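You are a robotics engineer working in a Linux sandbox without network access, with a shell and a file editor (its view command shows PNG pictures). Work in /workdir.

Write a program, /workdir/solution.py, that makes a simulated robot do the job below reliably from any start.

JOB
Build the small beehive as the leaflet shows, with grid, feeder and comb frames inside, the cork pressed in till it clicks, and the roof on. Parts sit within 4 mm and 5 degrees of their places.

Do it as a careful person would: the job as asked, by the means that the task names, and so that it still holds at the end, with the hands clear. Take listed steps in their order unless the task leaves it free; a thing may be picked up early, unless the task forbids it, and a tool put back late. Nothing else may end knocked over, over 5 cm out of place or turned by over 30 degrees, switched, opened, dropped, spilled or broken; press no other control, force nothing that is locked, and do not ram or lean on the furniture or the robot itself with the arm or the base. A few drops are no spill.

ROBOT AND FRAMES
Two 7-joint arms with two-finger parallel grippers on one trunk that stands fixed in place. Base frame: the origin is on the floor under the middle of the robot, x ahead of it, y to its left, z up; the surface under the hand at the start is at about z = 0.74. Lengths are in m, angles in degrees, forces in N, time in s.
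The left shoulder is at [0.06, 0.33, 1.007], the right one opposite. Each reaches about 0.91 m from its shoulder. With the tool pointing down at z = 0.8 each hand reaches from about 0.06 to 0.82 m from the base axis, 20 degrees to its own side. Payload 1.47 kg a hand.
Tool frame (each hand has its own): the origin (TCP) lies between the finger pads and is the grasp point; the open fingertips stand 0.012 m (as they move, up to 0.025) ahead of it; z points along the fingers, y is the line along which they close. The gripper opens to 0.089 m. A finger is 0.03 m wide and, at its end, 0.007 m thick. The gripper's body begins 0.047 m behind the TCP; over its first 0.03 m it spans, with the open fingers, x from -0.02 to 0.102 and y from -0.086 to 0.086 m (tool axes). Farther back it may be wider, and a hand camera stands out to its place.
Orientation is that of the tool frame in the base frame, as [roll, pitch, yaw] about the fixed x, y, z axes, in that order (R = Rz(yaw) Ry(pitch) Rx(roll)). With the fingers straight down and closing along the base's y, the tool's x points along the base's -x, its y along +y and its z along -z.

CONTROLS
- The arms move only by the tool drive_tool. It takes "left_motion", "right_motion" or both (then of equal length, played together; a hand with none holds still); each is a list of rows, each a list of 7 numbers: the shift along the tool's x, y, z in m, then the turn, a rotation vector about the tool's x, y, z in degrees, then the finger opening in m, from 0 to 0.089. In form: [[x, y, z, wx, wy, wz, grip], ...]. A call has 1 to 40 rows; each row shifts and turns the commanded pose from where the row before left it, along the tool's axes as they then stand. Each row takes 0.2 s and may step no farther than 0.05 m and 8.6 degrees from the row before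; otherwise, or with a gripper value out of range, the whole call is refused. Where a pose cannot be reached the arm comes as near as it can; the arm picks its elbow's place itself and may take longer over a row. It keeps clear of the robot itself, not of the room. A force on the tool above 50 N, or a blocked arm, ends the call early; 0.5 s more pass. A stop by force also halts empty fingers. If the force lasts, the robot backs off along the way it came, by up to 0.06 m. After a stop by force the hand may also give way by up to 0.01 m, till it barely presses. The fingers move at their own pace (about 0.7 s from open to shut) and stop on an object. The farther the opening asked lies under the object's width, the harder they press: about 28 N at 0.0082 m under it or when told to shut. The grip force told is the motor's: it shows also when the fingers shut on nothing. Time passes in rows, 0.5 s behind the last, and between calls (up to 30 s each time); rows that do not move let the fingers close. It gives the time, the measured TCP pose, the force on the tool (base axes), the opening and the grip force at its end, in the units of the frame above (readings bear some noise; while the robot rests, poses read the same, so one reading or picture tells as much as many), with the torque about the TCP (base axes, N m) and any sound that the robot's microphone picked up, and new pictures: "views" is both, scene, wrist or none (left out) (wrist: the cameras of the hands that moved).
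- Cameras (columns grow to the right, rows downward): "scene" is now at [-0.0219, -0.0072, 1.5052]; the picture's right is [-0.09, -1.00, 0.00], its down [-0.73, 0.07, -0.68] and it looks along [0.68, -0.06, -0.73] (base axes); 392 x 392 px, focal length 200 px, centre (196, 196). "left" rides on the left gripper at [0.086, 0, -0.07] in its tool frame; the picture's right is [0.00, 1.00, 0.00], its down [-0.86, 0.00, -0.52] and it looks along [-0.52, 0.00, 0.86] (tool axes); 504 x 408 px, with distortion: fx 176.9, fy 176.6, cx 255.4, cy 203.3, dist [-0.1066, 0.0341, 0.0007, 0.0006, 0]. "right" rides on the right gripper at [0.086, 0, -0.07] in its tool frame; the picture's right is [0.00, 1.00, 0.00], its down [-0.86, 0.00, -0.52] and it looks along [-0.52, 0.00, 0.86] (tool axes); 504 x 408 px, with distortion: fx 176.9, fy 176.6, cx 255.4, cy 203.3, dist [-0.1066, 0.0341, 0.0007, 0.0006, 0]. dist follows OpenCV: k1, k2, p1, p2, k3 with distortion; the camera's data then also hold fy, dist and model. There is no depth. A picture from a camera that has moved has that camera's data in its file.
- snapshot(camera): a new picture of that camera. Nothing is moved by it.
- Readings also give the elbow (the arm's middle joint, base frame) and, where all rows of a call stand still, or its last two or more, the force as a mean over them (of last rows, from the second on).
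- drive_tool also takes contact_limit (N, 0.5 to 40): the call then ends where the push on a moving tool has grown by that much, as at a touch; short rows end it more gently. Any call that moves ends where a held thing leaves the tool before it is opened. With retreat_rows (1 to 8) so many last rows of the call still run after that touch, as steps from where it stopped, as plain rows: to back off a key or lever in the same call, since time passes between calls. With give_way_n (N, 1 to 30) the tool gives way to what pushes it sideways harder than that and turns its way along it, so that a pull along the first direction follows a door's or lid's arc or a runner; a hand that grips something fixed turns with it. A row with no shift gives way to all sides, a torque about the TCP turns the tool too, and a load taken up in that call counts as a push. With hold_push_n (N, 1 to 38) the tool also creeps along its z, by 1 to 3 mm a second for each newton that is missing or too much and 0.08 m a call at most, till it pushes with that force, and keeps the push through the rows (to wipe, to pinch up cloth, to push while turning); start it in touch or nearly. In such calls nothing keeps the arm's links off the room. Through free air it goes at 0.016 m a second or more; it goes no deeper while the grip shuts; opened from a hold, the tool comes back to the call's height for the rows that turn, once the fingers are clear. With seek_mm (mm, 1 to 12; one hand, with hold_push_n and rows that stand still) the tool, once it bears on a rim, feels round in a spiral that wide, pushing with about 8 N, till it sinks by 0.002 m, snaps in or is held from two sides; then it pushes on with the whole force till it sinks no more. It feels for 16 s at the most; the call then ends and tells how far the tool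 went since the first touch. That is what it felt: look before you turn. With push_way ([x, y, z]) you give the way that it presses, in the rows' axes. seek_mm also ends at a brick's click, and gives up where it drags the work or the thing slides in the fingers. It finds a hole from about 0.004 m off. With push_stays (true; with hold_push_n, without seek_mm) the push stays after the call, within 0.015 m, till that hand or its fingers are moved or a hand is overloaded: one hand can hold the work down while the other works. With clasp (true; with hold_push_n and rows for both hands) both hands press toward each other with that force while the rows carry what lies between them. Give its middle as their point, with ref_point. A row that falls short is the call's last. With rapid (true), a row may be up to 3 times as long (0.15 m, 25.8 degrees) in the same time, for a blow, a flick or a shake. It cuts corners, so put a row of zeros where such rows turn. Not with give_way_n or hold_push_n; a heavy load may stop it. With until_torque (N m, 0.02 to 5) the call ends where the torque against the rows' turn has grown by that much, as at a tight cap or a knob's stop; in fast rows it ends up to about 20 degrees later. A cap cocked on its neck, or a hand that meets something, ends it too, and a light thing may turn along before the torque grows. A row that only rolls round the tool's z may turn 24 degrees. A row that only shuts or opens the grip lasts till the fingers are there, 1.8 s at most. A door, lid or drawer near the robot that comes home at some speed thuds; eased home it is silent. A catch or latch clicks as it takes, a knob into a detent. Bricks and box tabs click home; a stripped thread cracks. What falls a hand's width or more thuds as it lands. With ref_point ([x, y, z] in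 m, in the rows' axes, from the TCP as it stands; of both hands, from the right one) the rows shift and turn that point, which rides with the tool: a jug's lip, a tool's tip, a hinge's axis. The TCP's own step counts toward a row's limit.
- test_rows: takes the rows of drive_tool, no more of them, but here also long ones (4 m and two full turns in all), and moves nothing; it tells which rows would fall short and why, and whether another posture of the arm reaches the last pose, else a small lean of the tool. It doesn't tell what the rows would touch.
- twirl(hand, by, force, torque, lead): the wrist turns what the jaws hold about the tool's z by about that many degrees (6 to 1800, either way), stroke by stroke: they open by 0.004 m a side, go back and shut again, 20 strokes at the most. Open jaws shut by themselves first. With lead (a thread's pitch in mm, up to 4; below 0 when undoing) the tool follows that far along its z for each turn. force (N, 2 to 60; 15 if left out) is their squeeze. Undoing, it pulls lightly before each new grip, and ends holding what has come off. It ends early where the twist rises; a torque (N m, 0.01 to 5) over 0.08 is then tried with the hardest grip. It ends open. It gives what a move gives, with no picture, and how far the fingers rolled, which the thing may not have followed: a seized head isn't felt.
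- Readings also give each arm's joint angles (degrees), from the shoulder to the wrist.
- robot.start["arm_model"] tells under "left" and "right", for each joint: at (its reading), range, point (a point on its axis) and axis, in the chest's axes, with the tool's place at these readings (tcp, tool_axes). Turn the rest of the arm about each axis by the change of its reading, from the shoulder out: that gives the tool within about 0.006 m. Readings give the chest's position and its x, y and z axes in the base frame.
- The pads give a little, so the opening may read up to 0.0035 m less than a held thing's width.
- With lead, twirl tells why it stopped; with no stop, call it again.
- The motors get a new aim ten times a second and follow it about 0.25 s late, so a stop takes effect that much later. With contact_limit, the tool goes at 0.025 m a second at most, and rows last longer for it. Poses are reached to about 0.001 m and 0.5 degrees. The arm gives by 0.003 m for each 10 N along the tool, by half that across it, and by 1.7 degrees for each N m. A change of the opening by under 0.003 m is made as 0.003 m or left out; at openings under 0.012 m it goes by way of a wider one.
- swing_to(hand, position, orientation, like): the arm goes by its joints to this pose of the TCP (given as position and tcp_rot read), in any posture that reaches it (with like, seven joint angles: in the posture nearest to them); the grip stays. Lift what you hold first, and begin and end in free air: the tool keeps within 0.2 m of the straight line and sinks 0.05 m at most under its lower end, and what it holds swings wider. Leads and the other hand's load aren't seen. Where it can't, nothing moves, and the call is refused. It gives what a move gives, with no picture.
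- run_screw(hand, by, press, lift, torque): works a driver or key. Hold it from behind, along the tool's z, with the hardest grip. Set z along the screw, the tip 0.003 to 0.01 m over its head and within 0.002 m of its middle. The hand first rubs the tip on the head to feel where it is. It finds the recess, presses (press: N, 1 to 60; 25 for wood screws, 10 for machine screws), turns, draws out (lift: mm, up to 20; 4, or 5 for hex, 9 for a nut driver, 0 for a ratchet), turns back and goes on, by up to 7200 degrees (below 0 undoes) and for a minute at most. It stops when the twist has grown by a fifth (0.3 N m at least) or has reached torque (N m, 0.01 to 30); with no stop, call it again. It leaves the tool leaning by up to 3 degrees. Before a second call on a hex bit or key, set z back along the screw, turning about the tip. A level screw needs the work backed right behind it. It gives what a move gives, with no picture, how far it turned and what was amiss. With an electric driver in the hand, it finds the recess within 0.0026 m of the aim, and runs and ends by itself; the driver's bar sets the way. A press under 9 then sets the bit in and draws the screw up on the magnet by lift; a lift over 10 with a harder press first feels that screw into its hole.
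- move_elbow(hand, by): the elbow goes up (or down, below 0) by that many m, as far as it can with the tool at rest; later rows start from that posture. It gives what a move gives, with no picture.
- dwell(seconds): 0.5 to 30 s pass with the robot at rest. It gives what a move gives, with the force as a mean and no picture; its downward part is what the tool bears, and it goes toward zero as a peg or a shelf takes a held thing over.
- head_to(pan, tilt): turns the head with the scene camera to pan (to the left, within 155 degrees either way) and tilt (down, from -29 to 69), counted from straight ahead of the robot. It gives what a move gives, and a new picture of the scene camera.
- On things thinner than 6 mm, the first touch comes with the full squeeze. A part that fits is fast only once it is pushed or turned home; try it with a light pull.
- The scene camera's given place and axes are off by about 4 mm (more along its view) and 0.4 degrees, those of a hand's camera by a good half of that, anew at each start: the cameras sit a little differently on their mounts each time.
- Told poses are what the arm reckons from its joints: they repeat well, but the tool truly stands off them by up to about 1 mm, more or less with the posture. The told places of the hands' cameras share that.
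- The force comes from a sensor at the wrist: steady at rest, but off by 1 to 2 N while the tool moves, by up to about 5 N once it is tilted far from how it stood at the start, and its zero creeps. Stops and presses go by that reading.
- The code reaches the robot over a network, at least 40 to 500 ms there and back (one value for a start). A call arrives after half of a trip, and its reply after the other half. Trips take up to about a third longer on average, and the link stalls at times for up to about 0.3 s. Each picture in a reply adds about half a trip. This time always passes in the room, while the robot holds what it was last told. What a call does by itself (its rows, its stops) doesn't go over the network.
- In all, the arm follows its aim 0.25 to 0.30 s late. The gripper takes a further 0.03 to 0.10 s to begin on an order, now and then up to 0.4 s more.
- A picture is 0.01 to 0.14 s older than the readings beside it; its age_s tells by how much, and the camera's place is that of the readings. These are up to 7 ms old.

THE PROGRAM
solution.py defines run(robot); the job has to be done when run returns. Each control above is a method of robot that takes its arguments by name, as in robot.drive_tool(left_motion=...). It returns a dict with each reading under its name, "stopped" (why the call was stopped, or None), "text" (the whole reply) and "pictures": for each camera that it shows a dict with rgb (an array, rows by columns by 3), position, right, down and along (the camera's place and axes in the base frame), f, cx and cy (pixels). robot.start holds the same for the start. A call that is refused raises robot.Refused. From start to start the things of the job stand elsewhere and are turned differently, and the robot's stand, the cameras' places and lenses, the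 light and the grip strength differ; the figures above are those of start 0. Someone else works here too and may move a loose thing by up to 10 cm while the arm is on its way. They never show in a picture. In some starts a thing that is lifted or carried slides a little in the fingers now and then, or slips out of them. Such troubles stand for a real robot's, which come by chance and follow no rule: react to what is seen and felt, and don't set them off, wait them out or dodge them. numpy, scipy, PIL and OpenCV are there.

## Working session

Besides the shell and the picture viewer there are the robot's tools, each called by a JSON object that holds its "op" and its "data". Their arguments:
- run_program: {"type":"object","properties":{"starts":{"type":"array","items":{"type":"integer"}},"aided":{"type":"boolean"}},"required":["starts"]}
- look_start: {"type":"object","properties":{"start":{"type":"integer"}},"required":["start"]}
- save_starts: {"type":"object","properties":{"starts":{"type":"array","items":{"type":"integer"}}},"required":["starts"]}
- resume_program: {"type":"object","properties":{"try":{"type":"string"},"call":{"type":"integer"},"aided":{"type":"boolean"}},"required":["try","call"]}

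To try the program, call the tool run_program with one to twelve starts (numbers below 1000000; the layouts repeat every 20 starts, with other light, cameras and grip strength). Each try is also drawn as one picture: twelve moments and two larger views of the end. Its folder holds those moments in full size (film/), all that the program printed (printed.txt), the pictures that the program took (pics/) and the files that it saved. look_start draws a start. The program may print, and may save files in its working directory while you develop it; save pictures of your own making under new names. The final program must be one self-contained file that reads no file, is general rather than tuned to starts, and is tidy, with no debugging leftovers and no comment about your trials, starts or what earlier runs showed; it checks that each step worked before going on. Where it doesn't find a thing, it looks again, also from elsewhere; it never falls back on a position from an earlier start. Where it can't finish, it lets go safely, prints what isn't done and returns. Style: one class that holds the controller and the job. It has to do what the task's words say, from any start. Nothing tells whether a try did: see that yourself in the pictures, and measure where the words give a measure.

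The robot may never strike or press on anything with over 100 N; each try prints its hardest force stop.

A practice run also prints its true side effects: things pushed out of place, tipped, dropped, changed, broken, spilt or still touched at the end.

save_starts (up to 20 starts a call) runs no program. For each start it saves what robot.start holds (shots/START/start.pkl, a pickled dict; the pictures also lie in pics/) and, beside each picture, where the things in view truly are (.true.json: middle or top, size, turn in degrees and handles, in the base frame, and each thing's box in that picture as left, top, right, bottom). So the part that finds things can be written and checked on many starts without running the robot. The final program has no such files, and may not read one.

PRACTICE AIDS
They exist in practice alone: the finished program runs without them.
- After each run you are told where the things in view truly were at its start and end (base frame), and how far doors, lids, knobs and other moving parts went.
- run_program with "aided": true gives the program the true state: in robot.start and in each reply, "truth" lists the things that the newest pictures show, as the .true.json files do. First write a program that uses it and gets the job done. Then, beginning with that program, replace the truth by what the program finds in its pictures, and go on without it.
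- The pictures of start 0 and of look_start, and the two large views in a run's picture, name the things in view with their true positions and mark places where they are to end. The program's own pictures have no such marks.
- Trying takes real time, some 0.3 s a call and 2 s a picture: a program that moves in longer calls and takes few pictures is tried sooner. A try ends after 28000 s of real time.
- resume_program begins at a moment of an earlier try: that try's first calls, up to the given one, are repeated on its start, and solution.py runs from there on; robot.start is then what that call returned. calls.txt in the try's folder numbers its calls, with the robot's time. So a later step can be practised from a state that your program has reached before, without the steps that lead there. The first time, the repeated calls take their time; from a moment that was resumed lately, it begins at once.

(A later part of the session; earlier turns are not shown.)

```bash
cd /workdir && sed -n 1,330p solution.py
```

```text
"""Builds the small beehive in the order of its leaflet.

Every thing is a set of boxes and cylinders.  Things are found by colour and outline, then
measured by fitting their edges to the pictures of the hand cameras, which are calibrated on the
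way.  Grips are planned against that model, with a hand-over where one hand cannot do the move.
Poses are 4 x 4 matrices in metres; the tables of shapes are in millimetres.
"""
import collections
import contextlib
import functools
import itertools

import cv2
import numpy as np
from scipy.spatial import ConvexHull
from scipy.spatial.distance import cdist
from scipy.spatial.transform import Rotation

MM = 0.001
TABLE = 0.74
HANDS = ("left", "right")
OTHER = {"left": "right", "right": "left"}
SIDE = {"left": 1, "right": -1}
WIDE_OPEN = 0.089


# ---------------------------------------------------------------------------------------- poses

def shift(x=0.0, y=0.0, z=0.0):
    pose = np.eye(4)
    pose[:3, 3] = x, y, z
    return pose


def turn(axis, degrees):
    pose = np.eye(4)
    pose[:3, :3] = Rotation.from_euler(axis, degrees, degrees=True).as_matrix()
    return pose


def spot(x, y, z, yaw=0):
    """A level pose given in millimetres and degrees."""
    return shift(x * MM, y * MM, z * MM) @ turn("z", yaw)


def nudge(step):
    """The pose for a shift (m) and a rotation vector (rad)."""
    pose = shift(*step[:3])
    pose[:3, :3] = cv2.Rodrigues(np.array(step[3:], float))[0]
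    return pose


inverse = np.linalg.inv


def apply(pose, points):
    return points @ pose[:3, :3].T + pose[:3, 3]


def length(vectors):
    return np.linalg.norm(vectors, axis=-1)


def unit(vectors):
    return vectors / (length(vectors)[..., None] + 1e-12)


def dot(first, second):
    return (first * second).sum(-1, keepdims=True)


def distance(first, second):
    return length(first[:3, 3] - second[:3, 3])


def angle_between(first, second):
    return np.degrees(Rotation.from_matrix(first[:3, :3].T @ second[:3, :3]).magnitude())


def pointing_down(x, y, z, yaw=0):
    """A tool pose with the fingers down; at yaw 0 the camera is on the robot's side."""
    return shift(x, y, z) @ turn("z", yaw) @ turn("y", 180)


def between(start, end, step):
    """Poses along the straight way to `end`, at most `step` and 6 degrees apart."""
    way = end[:3, 3] - start[:3, 3]
    rotation = Rotation.from_matrix(start[:3, :3].T @ end[:3, :3]).as_rotvec()
    count = int(max(length(way) / step, np.degrees(length(rotation)) / 6)) + 1
    return [shift(*way * share) @ start @ nudge([0, 0, 0, *rotation * share])
            for share in np.arange(1, count + 1) / count]


# --------------------------------------------------------------------------------------- shapes

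def box(material, *limits):
    return material, np.sort(np.reshape(limits, (3, 2))) * MM, False


def cylinder(material, x, radius, low, high):
    return material, np.array([[x - radius, x + radius], [-radius, radius], [low, high]]) * MM, True


def long_wall(material, inward, feet):
    teeth = ((-94.8, -77.7), (-58.7, -41.7), (-22.7, -5.7), (13.3, 94.8))
    return ([box(material, -94.8, 94.8, -4, 4, 12, 80.5)]
            + [box(material, *foot, -4, 4, 0, 12) for foot in feet]
            + [box(material, *tooth, -4, 4, 80.5, 90) for tooth in teeth]
            + [box("pine", x, x + 4, 4 * inward, 9 * inward, 16, 88) for x in (28.5, 39.5)])


SHAPES = {
    "hive": [box("pine", -115, 115, -75, 75, 3, 14.2), box("yellow", -80, 0, -105, -75, 3, 14)]
    + [box("pine", a * x0, a * x1, b * y0, b * y1, 14.2, 135) for a in (1, -1) for b in (1, -1)
       for x0, x1, y0, y1 in ((96.3, 115, 56.2, 75), (89.2, 96.3, 66.7, 75),
                              (89.2, 97.5, 49.2, 57.4), (106.8, 115, 49.2, 56.2))],
    "rack": [box("walnut", -149.5, 149.5, -164.5, 164.5, 0, 15),
             box("walnut", -114, -106, 86, 94, 15, 63)]
    + [box("walnut", x - half, x + half, y + s * slot, y + s * (slot + 5.3), 15, 26)
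       for s in (1, -1)
       for x, y, half, slot in ((40, 70, 83, 4.9), (40, 135, 83, 4.9), (74, 0, 55, 4.9),
                                (-74, 0, 55, 4.9), (-74, -66, 55, 3.9), (74, -66, 50, 5.4),
                                (74, -132, 50, 5.4), (-74, -132, 50, 5.4), (-110, 110, 23, 2.7))],
    "leaflet": [box("white", -210, 210, -3, 0, 3, 304)],
    "yellow wall": long_wall("yellow", 1, [(-94.8, -55), (-25, 94.8)])
    + [box("metal", -40 + s * x, -40 + s * 27.7, *y, 14, 39.5) for s in (1, -1)
       for x, y in ((23.8, (-9, -4)), (17.6, (-11, -9)))],
    "blue wall": long_wall("blue", -1, [(-94.8, 94.8)]),
    "white wall": [box("white", -55, 55, -4, 4, 0.5, 89.5)],
    "grid": [box("red", -57, 57, -3, 3, 0, 89)],
    "frame": [box("lath", -66, 66, -8, 8, 72, 82), box("comb", -50, 50, -3, 3, 8, 72),
              box("lath", -50, 50, -4.2, 4.2, 0, 8)]
    + [box("lath", s * 50, s * 56.2, -4.2, 4.2, 0, 72) for s in (1, -1)],
    "feeder": [box("white", -24.3, 24.3, -4, 4, 46, 83.8), box("white", -23, 23, -44, 44, 0, 3)]
    + [box("white", *limits, low, high) for s in (1, -1)
       for x, y, low, high in ((24.8, 45.4, 0.5, 12), (25.18, 45.78, 12, 24),
                               (25.56, 46.16, 24, 36), (25.94, 46.54, 36, 48),
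                               (26.32, 46.92, 48, 59.6))
       for limits in (((x - 2) * s, x * s, 2 - y, y - 2), (2 - x, x - 2, (y - 2) * s, y * s))],
    "gate": [box("green", -22, 22, -1.5, 1.5, 0, 66), box("green", -9, 9, -22, -1.5, 48, 66)],
    "cover": [cylinder("walnut", 0, 11, 6, 24), box("ply", -106, 106, -48, 48, 0, 6),
              cylinder("table", 67.5, 10.4, -0.1, 6.1)]
    + [box("ply", -88, 88, s * 48, s * 66, 0, 6) for s in (1, -1)],
    "cork": [cylinder("cork", 0, 13.6, 6, 24), cylinder("cork", 0, 9, 0, 6)],
    "roof": [box("walnut", -55, 55, -9, 9, 48, 69),
             box("roofing", -124.6, 124.6, -84.7, 84.7, 40, 48)]
    + [box("roofing", *limits, 0, 40) for s in (1, -1)
       for limits in ((-124.6, 124.6, s * 81, s * 84.7), (s * 121, s * 124.6, -81, 81))],
}

# Where the panels stand on the rack, and where each part belongs on the hive floor, step by step.
SLOTS = {"yellow wall": (40, 70), "blue wall": (40, 135), "white wall 1": (74, 0),
         "white wall 2": (-74, 0), "grid": (-74, -66), "frame 1": (74, -66),
         "frame 2": (74, -132), "frame 3": (-74, -132)}
PLACES = {"yellow wall": spot(0, -62, 15), "blue wall": spot(0, 62, 15),
          "white wall 1": spot(102, 0, 15, 90), "white wall 2": spot(-102, 0, 15, 90),
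          "grid": spot(36, 0, 15, 90), "feeder": spot(68.5, 0, 15),
          "frame 1": spot(4, 0, 23, 90), "frame 2": spot(-32, 0, 23, 90),
          "frame 3": spot(-68, 0, 23, 90), "gate": spot(-40, -68.5, 15),
          "cover": spot(0, 0, 105), "cork": spot(67.5, 0, 105), "roof": spot(0, 0, 95)}


def kind(name):
    return name.rstrip(" 123")


# The full rack is found by the upper parts of its coloured panels.
SHAPES["panels"] = [(material, np.array([limits[0] + x * MM, limits[1] + y * MM, [0.06, 0.102]]),
                     False)
                    for name, (x, y) in SLOTS.items()
                    for material, limits, _ in SHAPES[kind(name)][:1]
                    if material in ("blue", "yellow", "red")]


def without(poses, *names):
    return {name: pose for name, pose in poses.items() if name not in names}


def contains(boxes, points):
    """For each point and each box, whether the point lies inside."""
    return ((points[:, None] > boxes[..., 0]) & (points[:, None] < boxes[..., 1])).all(2)


def corners(boxes):
    return boxes[:, np.arange(3), list(itertools.product((0, 1), repeat=3))]


def solid_edges(limits, is_round):
    """Rows of point, direction and the two outward normals along the edges of one solid."""
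    axes, rows = np.eye(3), []
    if is_round:
        radius = np.ptp(limits[0]) / 2
        for angle, end in itertools.product(np.radians(np.arange(0, 360, 9)), (0, 1)):
            out = np.array([np.cos(angle), np.sin(angle), 0])
            point = np.append(limits[:2].mean(1), limits[2, end]) + radius * out
            around = np.cross(axes[2], out)
            rows.append([point, around, out, axes[2] * (2 * end - 1)])
            if np.ptp(limits[2]) > radius:
                rows.append([point + axes[2] * (1 - 2 * end) * np.ptp(limits[2]) / 3, axes[2],
                             out + around / 5, out - around / 5])
        return np.array(rows)
    for a, end_b, end_c in itertools.product(range(3), (0, 1), (0, 1)):
        b, c = (a + 1) % 3, (a + 2) % 3
        count = int(np.clip(np.ptp(limits[a]) / (2.5 * MM), 1, 32))
        for along in np.linspace(*limits[a], count + 2)[1:-1]:
            point = along * axes[a] + limits[b, end_b] * axes[b] + limits[c, end_c] * axes[c]
            rows.append([point, axes[a], axes[b] * (2 * end_b - 1), axes[c] * (2 * end_c - 1)])
    return np.array(rows)


def skin(boxes, count=256):
    """Points spread evenly over the outer faces: their places, normals, boxes and area each."""
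    sizes = np.ptp(boxes, axis=2)
    areas = np.repeat(sizes.prod(1)[:, None] / sizes, 2).cumsum()
    draws = np.arange(1, count + 1)[:, None] * np.array([0.8567, 0.7339, 0.6287, 0.5386]) % 1
    owner, axis, end = np.unravel_index(np.searchsorted(areas, draws[:, 0] * areas[-1]),
                                        boxes.shape)
    points = boxes[owner, :, 0] + draws[:, 1:] * sizes[owner]
    points[np.arange(count), axis] = boxes[owner, axis, end]
    normals = np.eye(3)[axis] * (2 * end - 1)[:, None]
    outer = ~contains(boxes, points + 0.05 * MM * normals).any(1)
    return points[outer], normals[outer], owner[outer], areas[-1] / count


@functools.lru_cache(None)
def model(name):
    """A thing's boxes, skin and sharp outer edges, in its own frame."""
    materials, boxes, rounds = (np.array(column) for column in zip(*SHAPES[kind(name)]))
    cores = boxes.copy()
    cores[rounds, :2] = boxes[rounds, :2] * 0.7 + boxes[rounds, :2].mean(2, keepdims=True) * 0.3
    edges = []
    for material, limits, is_round in zip(materials, boxes, rounds):
        rows = solid_edges(limits, is_round)
        points, first, second = rows[:, 0], rows[:, 2] * 0.4 * MM, rows[:, 3] * 0.4 * MM
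        alike = cores[materials == material]
        edges.append(rows[~(contains(alike, points + first - second).any(1)
                            | contains(alike, points - first + second).any(1)
                            | contains(cores, points + first + second).any(1))])
    points = corners(boxes).reshape(-1, 3)
    return {"materials": materials, "boxes": boxes, "rounds": rounds, "cores": cores,
            "edges": np.vstack(edges), "edge materials": materials.repeat([*map(len, edges)]),
            "skin": skin((boxes + cores) / 2), "corners": points,
            "middle": (points.min(0) + points.max(0)) / 2, "size": np.ptp(points, axis=0)}


def middle(name, pose):
    return apply(pose, model(name)["middle"])


def fingertip(opening):
    """How far the fingertips stand ahead of the TCP; they swing on links of 55 mm."""
    return np.sqrt(0.055 ** 2 - (opening / 2 - 0.009) ** 2) - 0.030


def pads(tool, opening):
    """A frame between the finger pads, with its z the way a part would slide under its weight."""
    slope = np.degrees(np.arctan2(-tool[2, 0], -tool[2, 2]))
    return tool @ shift(z=fingertip(opening) - 0.01) @ turn("y", slope)


def hand_boxes(opening):
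    """Fingers, links, body, wrist and, last, the camera with its strut, in the tool frame."""
    pad, tip = opening / 2 / MM, fingertip(opening) / MM
    limits = [(-x, x, s * (pad + inner), s * (pad + outer), tip - back, tip - front)
              for x, inner, outer, front, back in ((15, 0, 7, 0, 9), (15, 0, 13, 9, 42),
                                                   (13, 2, 28, 42, 60), (13, 2, 50, 54, 95))
              for s in (1, -1)]
    limits += [(-23, 23, -53, 53, -60, -47), (-30, 30, -53, 53, -95, -60),
               (-38, 38, -53, 53, -175, -95), (-55, -30, -16, 16, -117, -77),
               (-45, 45, -45, 45, -290, -175), (30, 80, -6, 6, -122, -85),
               (70, 108, -14, 14, -95, -60)]
    return np.sort(np.reshape(limits, (-1, 3, 2))) * MM


def gap(poses, boxes, other_pose, other_boxes):
    """For each pose of a body, how far it stays from another one (separating axes)."""
    poses = inverse(other_pose) @ np.reshape(poses, (-1, 4, 4))
    gaps = []
    for chunk in np.array_split(poses, len(poses) // 200 + 1):
        own = chunk[:, :3, :3].transpose(0, 2, 1)
        fixed = np.broadcast_to(np.eye(3), own.shape)
        crossed = np.cross(own[:, :, None], fixed[:, None]).reshape(-1, 9, 3) + 1e-9
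        axes = np.concatenate([own, fixed, unit(crossed)], axis=1)
        local = axes @ chunk[:, :3, :3]
        first = local @ boxes.mean(2).T + axes @ chunk[:, :3, 3:]
        second = axes @ other_boxes.mean(2).T
        first_half = np.abs(local) @ np.ptp(boxes, axis=2).T / 2
        second_half = np.abs(axes) @ np.ptp(other_boxes, axis=2).T / 2
        apart = (np.abs(first[..., None] - second[:, :, None])
                 - first_half[..., None] - second_half[:, :, None])
        gaps.append(apart.max(1).min((1, 2)))
    return np.concatenate(gaps)


def bounds(boxes):
    return np.stack([boxes[..., 0].min(0), boxes[..., 1].max(0)], axis=1)[None]


def clearance(poses, boxes, bodies):
    """For each pose of a body, its gap to the nearest of the (pose, boxes) in `bodies`."""
    poses = np.reshape(poses, (-1, 4, 4))
    least = np.ones(len(poses))
    for pose, others in bodies:
        gaps = gap(poses, bounds(boxes), pose, bounds(others))
        near = gaps < 0.06
        gaps[near] = gap(poses[near], boxes, pose, others)
        least = np.minimum(least, gaps)
    return least


def hidden(eye, points, bodies):
    """Which of the points have one of the bodies between them and the eye."""
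    blocked = np.zeros(len(points), bool)
    for pose, boxes in bodies:
        origin = apply(inverse(pose), eye)
        rays = (points - eye) @ pose[:3, :3] + 1e-12
        hits = np.flatnonzero(~blocked)
        for limits in (bounds(boxes), boxes):
            cuts = (limits - origin[:, None]) / rays[hits, None, :, None]
            enter = np.minimum(cuts[..., 0], cuts[..., 1]).max(2)
            leave = np.maximum(cuts[..., 0], cuts[..., 1]).min(2)
            hits = hits[((enter < leave) & (enter < 1) & (leave > 0)).any(1)]
        blocked[hits] = True
    return blocked




# --------------------------------------------------------------------------------------- vision
```

```bash
cd /workdir && sed -n 330,860p solution.py
```

```text
# Typical values and spreads of log(red / green), log(green / blue) and log(brightest channel).
COLOURS = {
    "blue": ((-0.38, -0.26, 4.5), (0.12, 0.12, 0.5)),
    "comb": ((0.44, 1.08, 4.75), (0.1, 0.25, 0.35)),
    "cork": ((0.33, 0.45, 5.05), (0.07, 0.08, 0.45)),
    "green": ((-0.65, 0.62, 4.7), (0.2, 0.2, 0.55)),
    "lath": ((0.11, 0.3, 5.3), (0.08, 0.12, 0.35)),
    "metal": ((0.2, 0.35, 4.3), (0.15, 0.25, 0.5)),
    "pine": ((0.18, 0.42, 5.1), (0.08, 0.12, 0.4)),
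    "ply": ((0.24, 0.47, 5.3), (0.06, 0.07, 0.22)),
    "red": ((1.1, 0.29, 4.7), (0.3, 0.2, 0.55)),
    "roofing": ((-0.31, 0.53, 4.4), (0.08, 0.11, 0.5)),
    "walnut": ((0.3, 0.3, 4.6), (0.06, 0.08, 0.42)),
    "white": ((0.06, 0.15, 5.1), (0.07, 0.09, 0.35)),
    "yellow": ((0.26, 1.02, 5.1), (0.09, 0.2, 0.35)),
    "table": ((-0.04, 0.03, 4.2), (0.035, 0.03, 0.32)),
    "fingers": ((0.0, 0.08, 3.0), (0.1, 0.1, 0.4)),
    "plaster": ((-0.04, 0.2, 4.75), (0.03, 0.035, 0.3)),
    "tiles": ((0.52, 0.36, 4.4), (0.08, 0.08, 0.5)),
}
# Glossy faces that are turned up to the light look paler.
LIT_COLOURS = {
    "blue": ((-0.3, -0.26, 5.15), (0.12, 0.1, 0.25)),
    "comb": ((0.16, 0.65, 5.45), (0.08, 0.28, 0.15)),
    "green": ((-0.48, 0.45, 5.2), (0.14, 0.13, 0.22)),
    "red": ((0.7, 0.18, 5.25), (0.2, 0.08, 0.22)),
    "white": ((0.02, 0.06, 5.45), (0.04, 0.05, 0.17)),
    "yellow": ((0.14, 0.75, 5.4), (0.07, 0.2, 0.16)),
}
TABLE_GREY = np.array([53.1, 55.7, 53.9])
WIDE_SPAN = 10
# What a wrong colour counts while a pose is still rough.
LENIENT = -0.1
# Levels of agreement between a thing's model and the pictures.
LIKELY, SURE, CERTAIN = 0.3, 0.45, 0.65
SIDES = [turn("x", angle) for angle in (0, 90, 180, 270)] + [turn("y", 90), turn("y", 270)]

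Match = collections.namedtuple("Match", "merit score pose")


def make_view(camera, picture, hands, gains=1):
    """A picture with its lens, its told camera pose and the hands that may hide things in it."""
    left, _, right = np.linalg.svd(
        np.column_stack([picture["right"], picture["down"], picture["along"]]))
    told = shift(*picture["position"])
    told[:3, :3] = left @ right
    image = cv2.GaussianBlur(np.float32(picture["rgb"] * gains), (0, 0), 0.6)
    return {"camera": camera, "pose": told, "hands": hands, "image": image,
            "likeness": likeness(image),
            "focal": np.array([picture["f"], picture.get("fy", picture["f"])]),
            "centre": np.array([picture["cx"], picture["cy"]]) - 0.5,
            "distortion": picture.get("dist", np.zeros(5))}


def project(view, points):
    """Pixels of points in the base frame; what lies behind the camera falls far outside."""
    local = (points - view["pose"][:3, 3]) @ view["pose"][:3, :3]
    depth = np.maximum(local[..., 2], 0.002)
    x, y = local[..., 0] / depth, local[..., 1] / depth
    k1, k2, p1, p2, k3 = view["distortion"]
    square = np.minimum(x * x + y * y, 4.0)
    radial = 1 + square * (k1 + square * (k2 + square * k3))
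    radial += 2 * (p1 * np.clip(y, -2, 2) + p2 * np.clip(x, -2, 2))
    return (np.stack([x * radial + p2 * square, y * radial + p1 * square], axis=-1)
            * view["focal"] + view["centre"])


def in_picture(view, pixels, border=5):
    return ((pixels > border) & (pixels < np.array(view["image"].shape[1::-1]) - border)).all(-1)


def sample(image, pixels):
    flat = pixels.reshape(len(pixels), -1, 2).astype(np.float32)
    values = cv2.remap(image, flat, None, cv2.INTER_CUBIC, borderMode=cv2.BORDER_REPLICATE)
    return values.reshape(pixels.shape[:-1] + image.shape[2:])


def opaque(poses):
    return [(pose, model(name)["cores"]) for name, pose in poses.items()]


def visible(view, points, poses):
    shown = in_picture(view, project(view, points))
    shown[shown] = ~hidden(view["pose"][:3, 3], points[shown], opaque(poses) + view["hands"])
    return shown


def white_balance(view):
    """The gains that give the table, which fills most of the view ahead, its usual grey."""
    points = np.stack(np.meshgrid(np.arange(0.42, 0.8, 0.01), np.arange(-0.6, 0.6, 0.01), [TABLE]),
                      axis=-1).reshape(-1, 3)
    logs = np.log(TABLE_GREY / np.maximum(sample(view["image"], project(view, points)), 1))
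    shown, gains = visible(view, points, {}), np.zeros(3)
    for width in (0.5, 0.3, 0.2, 0.2):
        off = (logs - gains) / width
        weights = shown * np.exp(-(off.mean(1) ** 2 + 25 * off.var(1)) / 2)
        gains = weights @ logs / (weights.sum() + 1)
    return np.exp(gains - 0.4 * gains.mean())


def visible_edges(view, name, poses):
    """The numbers of a thing's edge points that this view should show."""
    edges = model(name)["edges"]
    points = apply(poses[name], edges[:, 0] + 0.3 * MM * (edges[:, 2] + edges[:, 3]))
    towards = unit(apply(inverse(poses[name]), view["pose"][:3, 3]) - edges[:, :1])
    slants, rounded = (towards * edges[:, 2:]).sum(2), dot(edges[:, 2], edges[:, 3])[:, 0] > 0.5
    facing = np.flatnonzero(np.where(rounded, slants.prod(1) < 0, slants.max(1) > 0.12))
    return facing[visible(view, points[facing], poses)]


def colour_steps(view, name, pose, shown, span):
    """Seeks steps in colour across a thing's edges, up to `span` pixels (at least 1 mm each) away.

    Gives the edge points, how their pixels move across the edge as they move and, for every half
    pixel, the exact distance and the weight of a step there.  A step counts less where edges
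    crowd, and where the thing's faces beside it are not of their colour.
    """
    edges = model(name)["edges"][shown] @ pose[:3, :3].T
    points = edges[:, 0] + pose[:3, 3]
    pixels = project(view, points)
    motion = (project(view, points[:, None] + 1e-5 * np.eye(3)) - pixels[:, None]) / 1e-5
    along = unit(np.einsum("ni,nij->nj", edges[:, 1], motion))
    across = along[:, ::-1] * [1, -1]
    slopes = np.einsum("nij,nj->ni", motion, across)
    coarse = np.maximum(length(slopes) * MM, 1)[:, None]
    across, slopes = across * coarse, slopes / coarse
    offsets = np.arange(-span - 1, span + 1.1, 0.5)
    lines = pixels[:, None] + offsets[:, None] * across[:, None]
    profile = sum(sample(view["image"], lines + side * along[:, None]) for side in (-1, 0, 1)) / 3
    steps = length(profile[:, 2:] - profile[:, :-2])
    before, step, after = steps[:, :-2], steps[:, 1:-1], steps[:, 2:]
    refined = np.clip((before - after) / np.minimum(before - 2 * step + after, -1e-6) / 4,
                      -0.5, 0.5)
    outward = 1.5 * across * np.sign(dot(slopes, edges[:, 2] + edges[:, 3]))
    inner, outer = (lookup(view["likeness"], layers(model(name)["edge materials"][shown])[:, None],
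                           lines[:, 2:-2] + side * outward[:, None]) > -0.9 for side in (-1, 1))
    on_outline = (dot((view["pose"][:3, 3] - points)[:, None], edges[:, 2:]) < 0).any(1)
    suits = inner & (outer | on_outline)
    crowd = np.exp(-cdist(pixels, pixels, "sqeuclidean").clip(0, 200) / 8).sum(1, keepdims=True)
    weights = np.clip((step - 6) / 24, 0, 1) * (step > before) * (step >= after)
    return (points, slopes, np.float32(offsets[2:-2] + refined),
            np.float32(weights * np.where(suits, 2, 0.7) / crowd))


def levers(frame, points, slopes):
    """How the pixels move for shifts along and turns about the axes of a frame."""
    return np.hstack([slopes @ frame[:3, :3],
                      np.cross(points - frame[:3, 3], slopes) @ frame[:3, :3]])


def best_leap(rows, weights, state, group):
    """The state that brings most edges onto steps, from many random moves of one group."""
    random, centre = np.random.default_rng(len(rows)), weights.shape[1] // 2
    states = np.tile(state, (120, 1))
    states[1:, 6 * group:6 * group + 6] += (random.normal(size=(119, 6))
                                            * random.gamma(2, 0.6, (119, 1)))
    apart = np.subtract.outer(*[np.arange(weights.shape[1]) / 2] * 2)
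    trust = weights.max(1) + 1e-3
    solver = np.linalg.solve(rows.T * trust @ rows + np.eye(len(state)), rows.T * trust)

    def at_edges(table):
        moves = np.rint(2 * (states - state) @ rows.T).astype(int)
        return table[np.arange(len(rows)), np.clip(centre + moves, 0, 2 * centre)]

    for blur in (2, 1.2, 0.7):
        near = np.exp(-(apart / blur) ** 2 / 2)
        pull = weights @ (near * apart) / (weights @ near + 0.1 * trust[:, None])
        for _ in range(4):
            states = (states @ rows.T + at_edges(pull)) @ solver.T
    return states[np.argmax(at_edges(weights @ near).sum(1) - 4 * np.log1p(states ** 2).sum(1))]


def fit_edges(views, poses, loose, spans):
    """Moves things and views until the things' edges lie on those in the views.

    `loose` lists (members, frame, spread): names of things and numbers of views that move as
    one, and how far they may be off along and about the axes of that frame, or else each of its
    own.  Each span is one round; wide ones look for the best match.  Returns the new views and
    poses, and each group's move.
    """
    names = [name for name in poses if any(name in group[0] for group in loose)]
    spreads = np.concatenate([group[2] for group in loose])
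    state, shown = np.zeros(len(spreads)), {}

    def moved():
        now = {**poses, **{number: view["pose"] for number, view in enumerate(views)}}
        moves = [nudge(step) for step in (state * spreads).reshape(-1, 6)]
        for (members, frame, _), move in zip(loose, moves):
            for member in members:
                about = now[member] if frame is None else frame
                now[member] = about @ move @ inverse(about) @ now[member]
        return [{**view, "pose": now.pop(number)} for number, view in enumerate(views)], now, moves

    for round_number, span in enumerate(spans):
        (posed, now, _), found = moved(), []
        for (number, view), name in itertools.product(enumerate(posed), names):
            if round_number % 3 == 0 or spans[round_number - 1] >= WIDE_SPAN:
                shown[number, name] = visible_edges(view, name, now)
            if len(shown[number, name]):
                points, slopes, *steps = colour_steps(view, name, now[name],
                                                      shown[number, name], span)
                rows = np.zeros((len(points), len(loose), 6))
                for group, (members, frame, _) in enumerate(loose):
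                    sign = (name in members) - (number in members)
                    if sign:
                        rows[:, group] = sign * levers(view["pose"] if frame is None else frame,
                                                       points, slopes)
                found.append((np.float32(rows.reshape(len(points), -1) * spreads), *steps))
        if not found:
            break
        rows, misses, weights = (np.vstack(column) for column in zip(*found))
        if span >= WIDE_SPAN:
            state = best_leap(rows, weights, state, 0)
            continue
        best = np.arange(len(rows)), (weights * np.exp(-(misses / span) ** 2)).argmax(1)
        wanted = misses[best] + rows @ state
        for scale in (span / 2, span / 3, span / 5, span / 5):
            weighted = rows.T * weights[best] / (1 + ((wanted - rows @ state) / scale) ** 2)
            state = np.linalg.solve(weighted @ rows + np.eye(len(state)), weighted @ wanted)
    return moved()


def spread(shifts, turns):
    """How far a pose may be off, from millimetres and degrees."""
    return np.append(np.broadcast_to(shifts, 3) * MM, np.radians(np.broadcast_to(turns, 3)))


def likeness(image):
    """For each material and pixel, from -1 to 1, how well the colour suits the material."""
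    logs = np.log(np.maximum(image, 0) + 12)
    features = [logs[..., 0] - logs[..., 1], logs[..., 1] - logs[..., 2], logs.max(2)]
    misfit, lit = (np.array([sum(((feature - mean) / width) ** 2 / 2 + float(np.log(width / 0.15))
                                 for feature, mean, width in zip(features, *colour))
                             for colour in colours.values()]) for colours in (COLOURS, LIT_COLOURS))
    misfit[layers(LIT_COLOURS)] = np.minimum(misfit[layers(LIT_COLOURS)], lit)
    return np.clip(1.5 - (misfit - np.minimum(misfit.min(0), 6)) / 1.5, -1, 1).astype(np.float16)


def layers(materials):
    return np.array([list(COLOURS).index(material) for material in materials])


def lookup(table, layer, pixels):
    """The entries of a stack of pictures at the nearest pixels."""
    pixels = np.clip(pixels + 0.5, 0, np.array(table.shape[:0:-1]) - 1).astype(int)
    return table[layer, pixels[..., 1], pixels[..., 0]]


def outline(view, pose, boxes):
    """The pixels that a body covers."""
    mask = np.zeros(view["image"].shape[:2], np.uint8)
    points = corners(boxes)
    points = ((points[:, :, None] + points[:, None]) / 2).reshape(len(boxes), -1, 3)
    for pixels in np.clip(project(view, apply(pose, points)), -9000, 9000):
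        if in_picture(view, pixels, -40).any():
            cv2.fillConvexPoly(mask, cv2.convexHull(np.round(pixels).astype(np.int32)), 1)
    return cv2.dilate(mask, np.ones((3, 3))) > 0


def evidence(view, known):
    """The likeness, less what the hands hide and what the known things explain as well."""
    like = view["likeness"]
    explained = np.full(like.shape[1:], -1, like.dtype)
    for name, pose in known.items():
        layer = layers(model(name)["materials"])
        for index in set(layer):
            covered = outline(view, pose, model(name)["boxes"][layer == index])
            explained[covered] = np.maximum(explained[covered],
                                            1 if name == "leaflet" else like[index][covered])
    gain = np.where(explained > np.maximum(like - 0.4, -0.5), np.minimum(like, 0) / 4, like)
    for body in view["hands"]:
        gain[:, outline(view, *body)] = 0
    gain[:, [0, -1]] = gain[:, :, [0, -1]] = 0
    return gain


def colour_scores(views, gains, name, poses, count=None, least=-1):
    """For each pose, the area (m^2) over which the thing would show in its own colours."""
    points, normals, owner, area = model(name)["skin"]
    layer = layers(model(name)["materials"])[owner[:count]]
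    turned = poses[:, :3, :3].transpose(0, 2, 1)
    points, normals = points[:count] @ turned + poses[:, None, :3, 3], normals[:count] @ turned
    scores = np.zeros(len(poses))
    for view, gain in zip(views, gains):
        facing = np.maximum((unit(view["pose"][:3, 3] - points) * normals).sum(2), 0)
        scores += (facing * np.maximum(lookup(gain, layer, project(view, points)), least)).sum(1)
    return scores * area


def agreement(views, name, poses, unseen=0.0):
    """From 0 to 1, how well the views bear out a thing's pose; `unseen` if they hardly show it."""
    found = expected = 0.0
    colours = []
    points, normals, owner, _ = model(name)["skin"]
    points = apply(poses[name], points + 0.3 * MM * normals)
    layer = layers(model(name)["materials"])[owner]
    for view in views:
        edges = visible_edges(view, name, poses)
        if len(edges):
            _, _, misses, weights = colour_steps(view, name, poses[name], edges, 1)
            found += ((np.abs(misses) < 1.1) & (weights > 0.03)).any(1).sum()
            expected += len(edges)
        facing = (unit(view["pose"][:3, 3] - points) * (normals @ poses[name][:3, :3].T)).sum(1)
        shown = (facing > 0.2) & visible(view, points, poses)
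        colours.extend(lookup(view["likeness"], layer, project(view, points))[shown] > -0.9)
    if expected < 15 or len(colours) < 3:
        return unseen
    suits = (sum(colours) + 10) / (len(colours) + 10)
    return found / expected * np.clip(suits / 0.7, 0.5, 1)


def support(name, poses):
    """From 0 to 1, how well a thing rests on the others: neither sunk into them nor afloat."""
    room = clearance(poses[name], model(name)["cores"], opaque(without(poses, name)) + [TABLE_TOP])
    sunk = min(20, model(name)["size"].max() / 3 / MM)
    return np.interp(min(*room, poses[name][2, 3] - TABLE) / MM, (-sunk, -4, 5, 20),
                     (0.4, 1, 1, 0.4))


def overlap(name, other, poses):
    return -gap(poses[name], model(name)["cores"], poses[other], model(other)["cores"])[0]


def refit(views, poses, name, loose):
    """Fits a thing nearby, unless the views bear it out better farther off, or slid along z."""
    (_, frame, freedom), best = loose[0], (-1.0, views, poses)
    for slide, *spans in ((0, 4), (0, WIDE_SPAN), (0, 2 * WIDE_SPAN, WIDE_SPAN), (2, WIDE_SPAN),
                          (4, WIDE_SPAN)):
        if slide and (best[0] > 0.8 or not freedom[2]):
            break
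        start = shift(*frame[:3, 2] * slide * freedom[2]) @ poses[name]
        fitted = fit_edges(views, {**poses, name: start}, loose, (*spans, 2))[:2]
        score = agreement(fitted[0], name, fitted[1])
        if score > best[0] + 0.03:
            best = score, *fitted
    return best[1:]


def scatter(name, poses, count, shifts, degrees, upright, random):
    """`count` poses about each of the given ones, the first unchanged, none under the table."""
    steps = random.normal(size=(len(poses), count, 6)) * np.repeat([shifts, np.radians(degrees)], 3)
    steps[:, 0] = 0
    steps = steps.reshape(-1, 6) * ([1, 1, 0, 0, 0, 1] if upright else 1)
    poses, centre = np.repeat(poses, count, axis=0), model(name)["middle"]
    middles = poses[:, :3, :3] @ centre + poses[:, :3, 3] + steps[:, :3]
    poses[:, :3, :3] = Rotation.from_rotvec(steps[:, 3:]).as_matrix() @ poses[:, :3, :3]
    poses[:, :3, 3] = middles - poses[:, :3, :3] @ centre
    if not upright:
        lowest = (poses[:, 2, :3] @ model(name)["corners"].T).min(1)
        poses[:, 2, 3] = np.maximum(poses[:, 2, 3], TABLE - lowest)
    return poses


def table_places(views, gains, step, least=-1):
    """A grid of points over as much of the table as the views show."""
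    grid = np.stack(np.meshgrid(np.arange(0.18, 1.1, step), np.arange(-0.8, 0.8, step), [TABLE]),
                    axis=-1)[:, :, 0]
    votes = sum(sample(np.float32(gain[layers(["table"])[0]]).clip(least), project(view, grid))
                for view, gain in zip(views, gains))
    bare = cv2.morphologyEx(np.uint8(votes > 0.5), cv2.MORPH_OPEN,
                            np.ones((int(0.05 / step) | 1,) * 2))
    if bare.any():
        cv2.fillConvexPoly(bare, cv2.convexHull(cv2.findNonZero(bare)), 1)
    return grid[bare > 0]


def likely_spots(views, gains, name, upright, near, random):
    """The few places on the table with most of a thing's colours about them, rather `near`."""
    size = np.sort(model(name)["size"])[1]
    places = table_places(views, gains, np.clip(size / 4, 0.008, 0.025), LENIENT)
    poses = np.tile(turn("x", -30 if name == "leaflet" else 0), (len(places), 1, 1))
    poses[:, :3, 3] = places
    if not upright:
        poses = np.vstack([shift(z=height) @ poses for height in (0, 0.05, 0.11)])
    tries = int(np.clip(size / 0.012, 1, 16))
    tried = scatter(name, poses, tries, 0, 180, upright, random)
    scores = np.concatenate([colour_scores(views, gains, name, chunk, 32, LENIENT)
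                             for chunk in np.array_split(tried, len(tried) // 4000 + 1)])
    scores = scores.reshape(-1, tries).mean(1)
    for pose in near:
        scores *= 1 + 3 * np.exp(-(length(poses[:, :3, 3] - pose[:3, 3]) / 0.12) ** 2)
    for _ in range(6):
        best = poses[scores.argmax()]
        yield best
        scores[length(poses[:, :2, 3] - best[:2, 3]) < max(0.7 * size, 0.05)] = -1


def landing(name, pose, known):
    """Where a part first touches something if it sinks straight down."""
    poses = np.array([shift(z=-drop) for drop in np.arange(0, 0.5, 0.002)]) @ pose
    room = clearance(poses, model(name)["cores"], opaque(known) + [TABLE_TOP])
    return poses[np.argmax(room < MM)]


def resting(name, pose):
    """The part on the table, on those faces of its hull that are most nearly turned down."""
    normals = np.unique(ConvexHull(model(name)["corners"]).equations[:, :3].round(2), axis=0)
    normals, centre = unit(normals) @ pose[:3, :3].T, shift(*middle(name, pose))
    for normal in normals[np.argsort(normals[:, 2])[:3]]:
        tipping = nudge([0, 0, 0.02, *unit(np.cross([0, 0, 1], normal)) * np.arccos(-normal[2])])
        yield landing(name, centre @ tipping @ inverse(centre) @ pose, {})


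def first_guesses(name, start, upright, random):
    """Many poses about a spot; of a thing that may have fallen, half lie level on some side."""
    size, centre = np.sort(model(name)["size"])[1], shift(*model(name)["middle"])
    poses = scatter(name, start[None], 1500, size / 4, 180, upright, random)
    if upright:
        return poses
    sides = start @ centre @ SIDES @ inverse(centre)
    level = scatter(name, sides, 250, size / 4, 180, True, random)
    level[:, 2, 3] += random.uniform(-0.08, 0.02, len(level))
    return np.vstack([poses, scatter(name, level, 1, 0, 0, False, random)])


def search(views, name, known, upright):
    """Finds a thing on the table.  Gives its agreement and its pose."""
    random = np.random.default_rng(int(views[0]["image"].sum()))
    former, known = known.get(name), without(known, name)
    gains = [evidence(view, known) for view in views]
    size = np.sort(model(name)["size"])[1]
    stray = max(5, size ** 2 / MM / 2)
    freedom = spread((stray, stray, 0), (0, 0, 5)) if upright else spread(stray, 10)
    spans = (3 * WIDE_SPAN, 2 * WIDE_SPAN, 3, 2) if size > 0.12 else (5, 3, 2)
    centre = shift(*model(name)["skin"][0].mean(0))
    if name == "leaflet":
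        variants = np.array([shift(x=x) for x in (0, -0.1, 0.1)])
    else:
        variants = centre @ [turn("z", yaw) @ side for side in SIDES[:1 if upright else 6]
                             for yaw in range(0, 360, 180 if upright else 90)] @ inverse(centre)

    def climb(poses, scales, count=24):
        for scale in scales:
            tried = scatter(name, poses, count, scale * size / 5, scale * 20, upright, random)
            scores = (colour_scores(views, gains, name, tried, 96, LENIENT) if scale > 0.6
                      else colour_scores(views, gains, name, tried)).reshape(-1, count)
            poses = tried.reshape(-1, count, 4, 4)[np.arange(len(scores)), scores.argmax(1)]
        return poses[np.argsort(-scores.max(1))]

    def fit(pose, *leaps):
        _, fitted, _ = fit_edges(views, {**known, name: pose},
                                 [([name], shift(*middle(name, pose)), freedom)], leaps + spans)
        score = agreement(views, name, fitted) * support(name, fitted)
        area = colour_scores(views, gains, name, fitted[name][None])[0]
        edges = sum(len(visible_edges(view, name, fitted)) for view in views)
        # A bare face must not win over the one with the rails or the knob just for being plain.
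        extent = {"blue wall": area * edges, "cover": edges}.get(name, area)
        return Match(score ** 3 * extent, score, fitted[name])

    def best_of(*matches):
        return max(matches, key=lambda match: match.merit)

    below = [] if upright or former is None else [landing(name, former, known)]
    best = best_of(Match(0.0, 0.0, None), *(fit(pose, WIDE_SPAN) for pose in below))
    for start in itertools.chain(below, likely_spots(views, gains, name, upright, below, random)):
        poses = first_guesses(name, start, upright, random)
        poses = poses[np.argsort(-colour_scores(views, gains, name, poses, 96, LENIENT))]
        poses = climb(poses[:6 if upright else 16], (1, 1, 0.7, 0.5, 0.3))
        poses = climb(np.vstack([poses[0] @ variants, poses[1:3]]), (0.6, 0.6, 0.4))
        match = best_of(*map(fit, climb(poses[:7], (0.3, 0.2, 0.15, 0.1, 0.05))))
        if not upright and match.score > LIKELY:
            match = best_of(match, *(fit(match.pose @ other, WIDE_SPAN)
                                     for other in lookalikes(name)))
            match = best_of(match, *map(fit, resting(name, match.pose)))
        best = best_of(best, match)
        if best.score > CERTAIN:
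            break
    return best.score, best.pose


def cork_pose(views, poses):
    """How close views show the cork: upright, on its side or head or, if clearly so, aslant."""
    centre, best = shift(*middle("cork", poses["cork"])), (SURE, poses["cork"])
    slack = [([number], None, spread(0.6, 0.1)) for number in range(len(views))]
    for pitch, yaw in [(0, 0), (180, 0), *itertools.product((30, 60, 90), range(0, 360, 20))]:
        aslant = pitch % 90 > 0
        start = centre @ turn("xz", (pitch, yaw)) @ shift(*-model("cork")["middle"])
        loose = [(["cork"], centre, spread((4, 4, 2), (8 * aslant, 8 * aslant, 10))), *slack]
        posed, fitted, _ = fit_edges(views, {**poses, "cork": start}, loose, (6, 4, 3, 2, 2))
        score = agreement(posed, "cork", fitted) - 0.06 * aslant
        if score > best[0]:
            best = score, fitted["cork"]
    return best[1]


def lookalikes(name):
    """The turns that leave a part's outline much as it is, but for its handle."""
    thin, _, long = ("xyz"[axis] for axis in np.argsort(model(name)["size"]))
    centre = shift(z={"feeder": 30 * MM, "cover": 3 * MM}.get(name, model(name)["middle"][2]))
    return [centre @ turn(thin + long, angles) @ inverse(centre)
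            for angles in itertools.product((0, 90, 180, 270), (0, 180))]


def flipped(name, pose, axis):
    """A part turned over within its outline."""
    centre = shift(z=model(name)["middle"][2])
    return pose @ centre @ turn(axis, 180) @ inverse(centre)


def right_way_up(name, pose, former):
    """A plate that looks the same upside down has its foot low, and near where it came down."""
    if kind(name) not in ("white wall", "grid"):
        return pose
    former = pose if former is None else former
    return min(pose, flipped(name, pose, "x"),
               key=lambda way: length((way - former)[:2, 3]) + 3 * way[2, 3])


# ------------------------------------------------------------------------------------- planning

UPPER_ARM, FOREARM, WRIST_OFFSET, WRIST_TO_TCP = 0.2977, 0.3512, 0.076, 0.247
WRIST_RADIUS = 0.09
UP = np.array([0.0, 0.0, 1.0])
REACH_MARGIN = 0.006
BACK_LEAN = 42
CRUISE = 1.06
CARRY = TABLE + 0.17
RUN_IN = 0.037
SCOOP = 38
RAKE = 0.013
STRADDLE = 0.086
IN_LINE = np.cos(np.radians(30))
DOUBT = 10
DRAW = shift(x=-0.04)
MEETING_PLACES = np.array([(0.48 + x, y, CRUISE - 0.01) for x in (0, -0.04, 0.04, 0.08, 0.12)
                           for y in sorted(np.linspace(-0.25, 0.25, 11), key=abs)])
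CAMERA = shift(0.086, 0, -0.07) @ turn("y", -31.1)
TABLE_TOP = shift(z=TABLE), np.array([[[0.0, 1.3], [-1.0, 1.0], [-0.1, 0.0]]])

# The ways the fingers close on a part, as turns of its y axis about its z and x axes.
```

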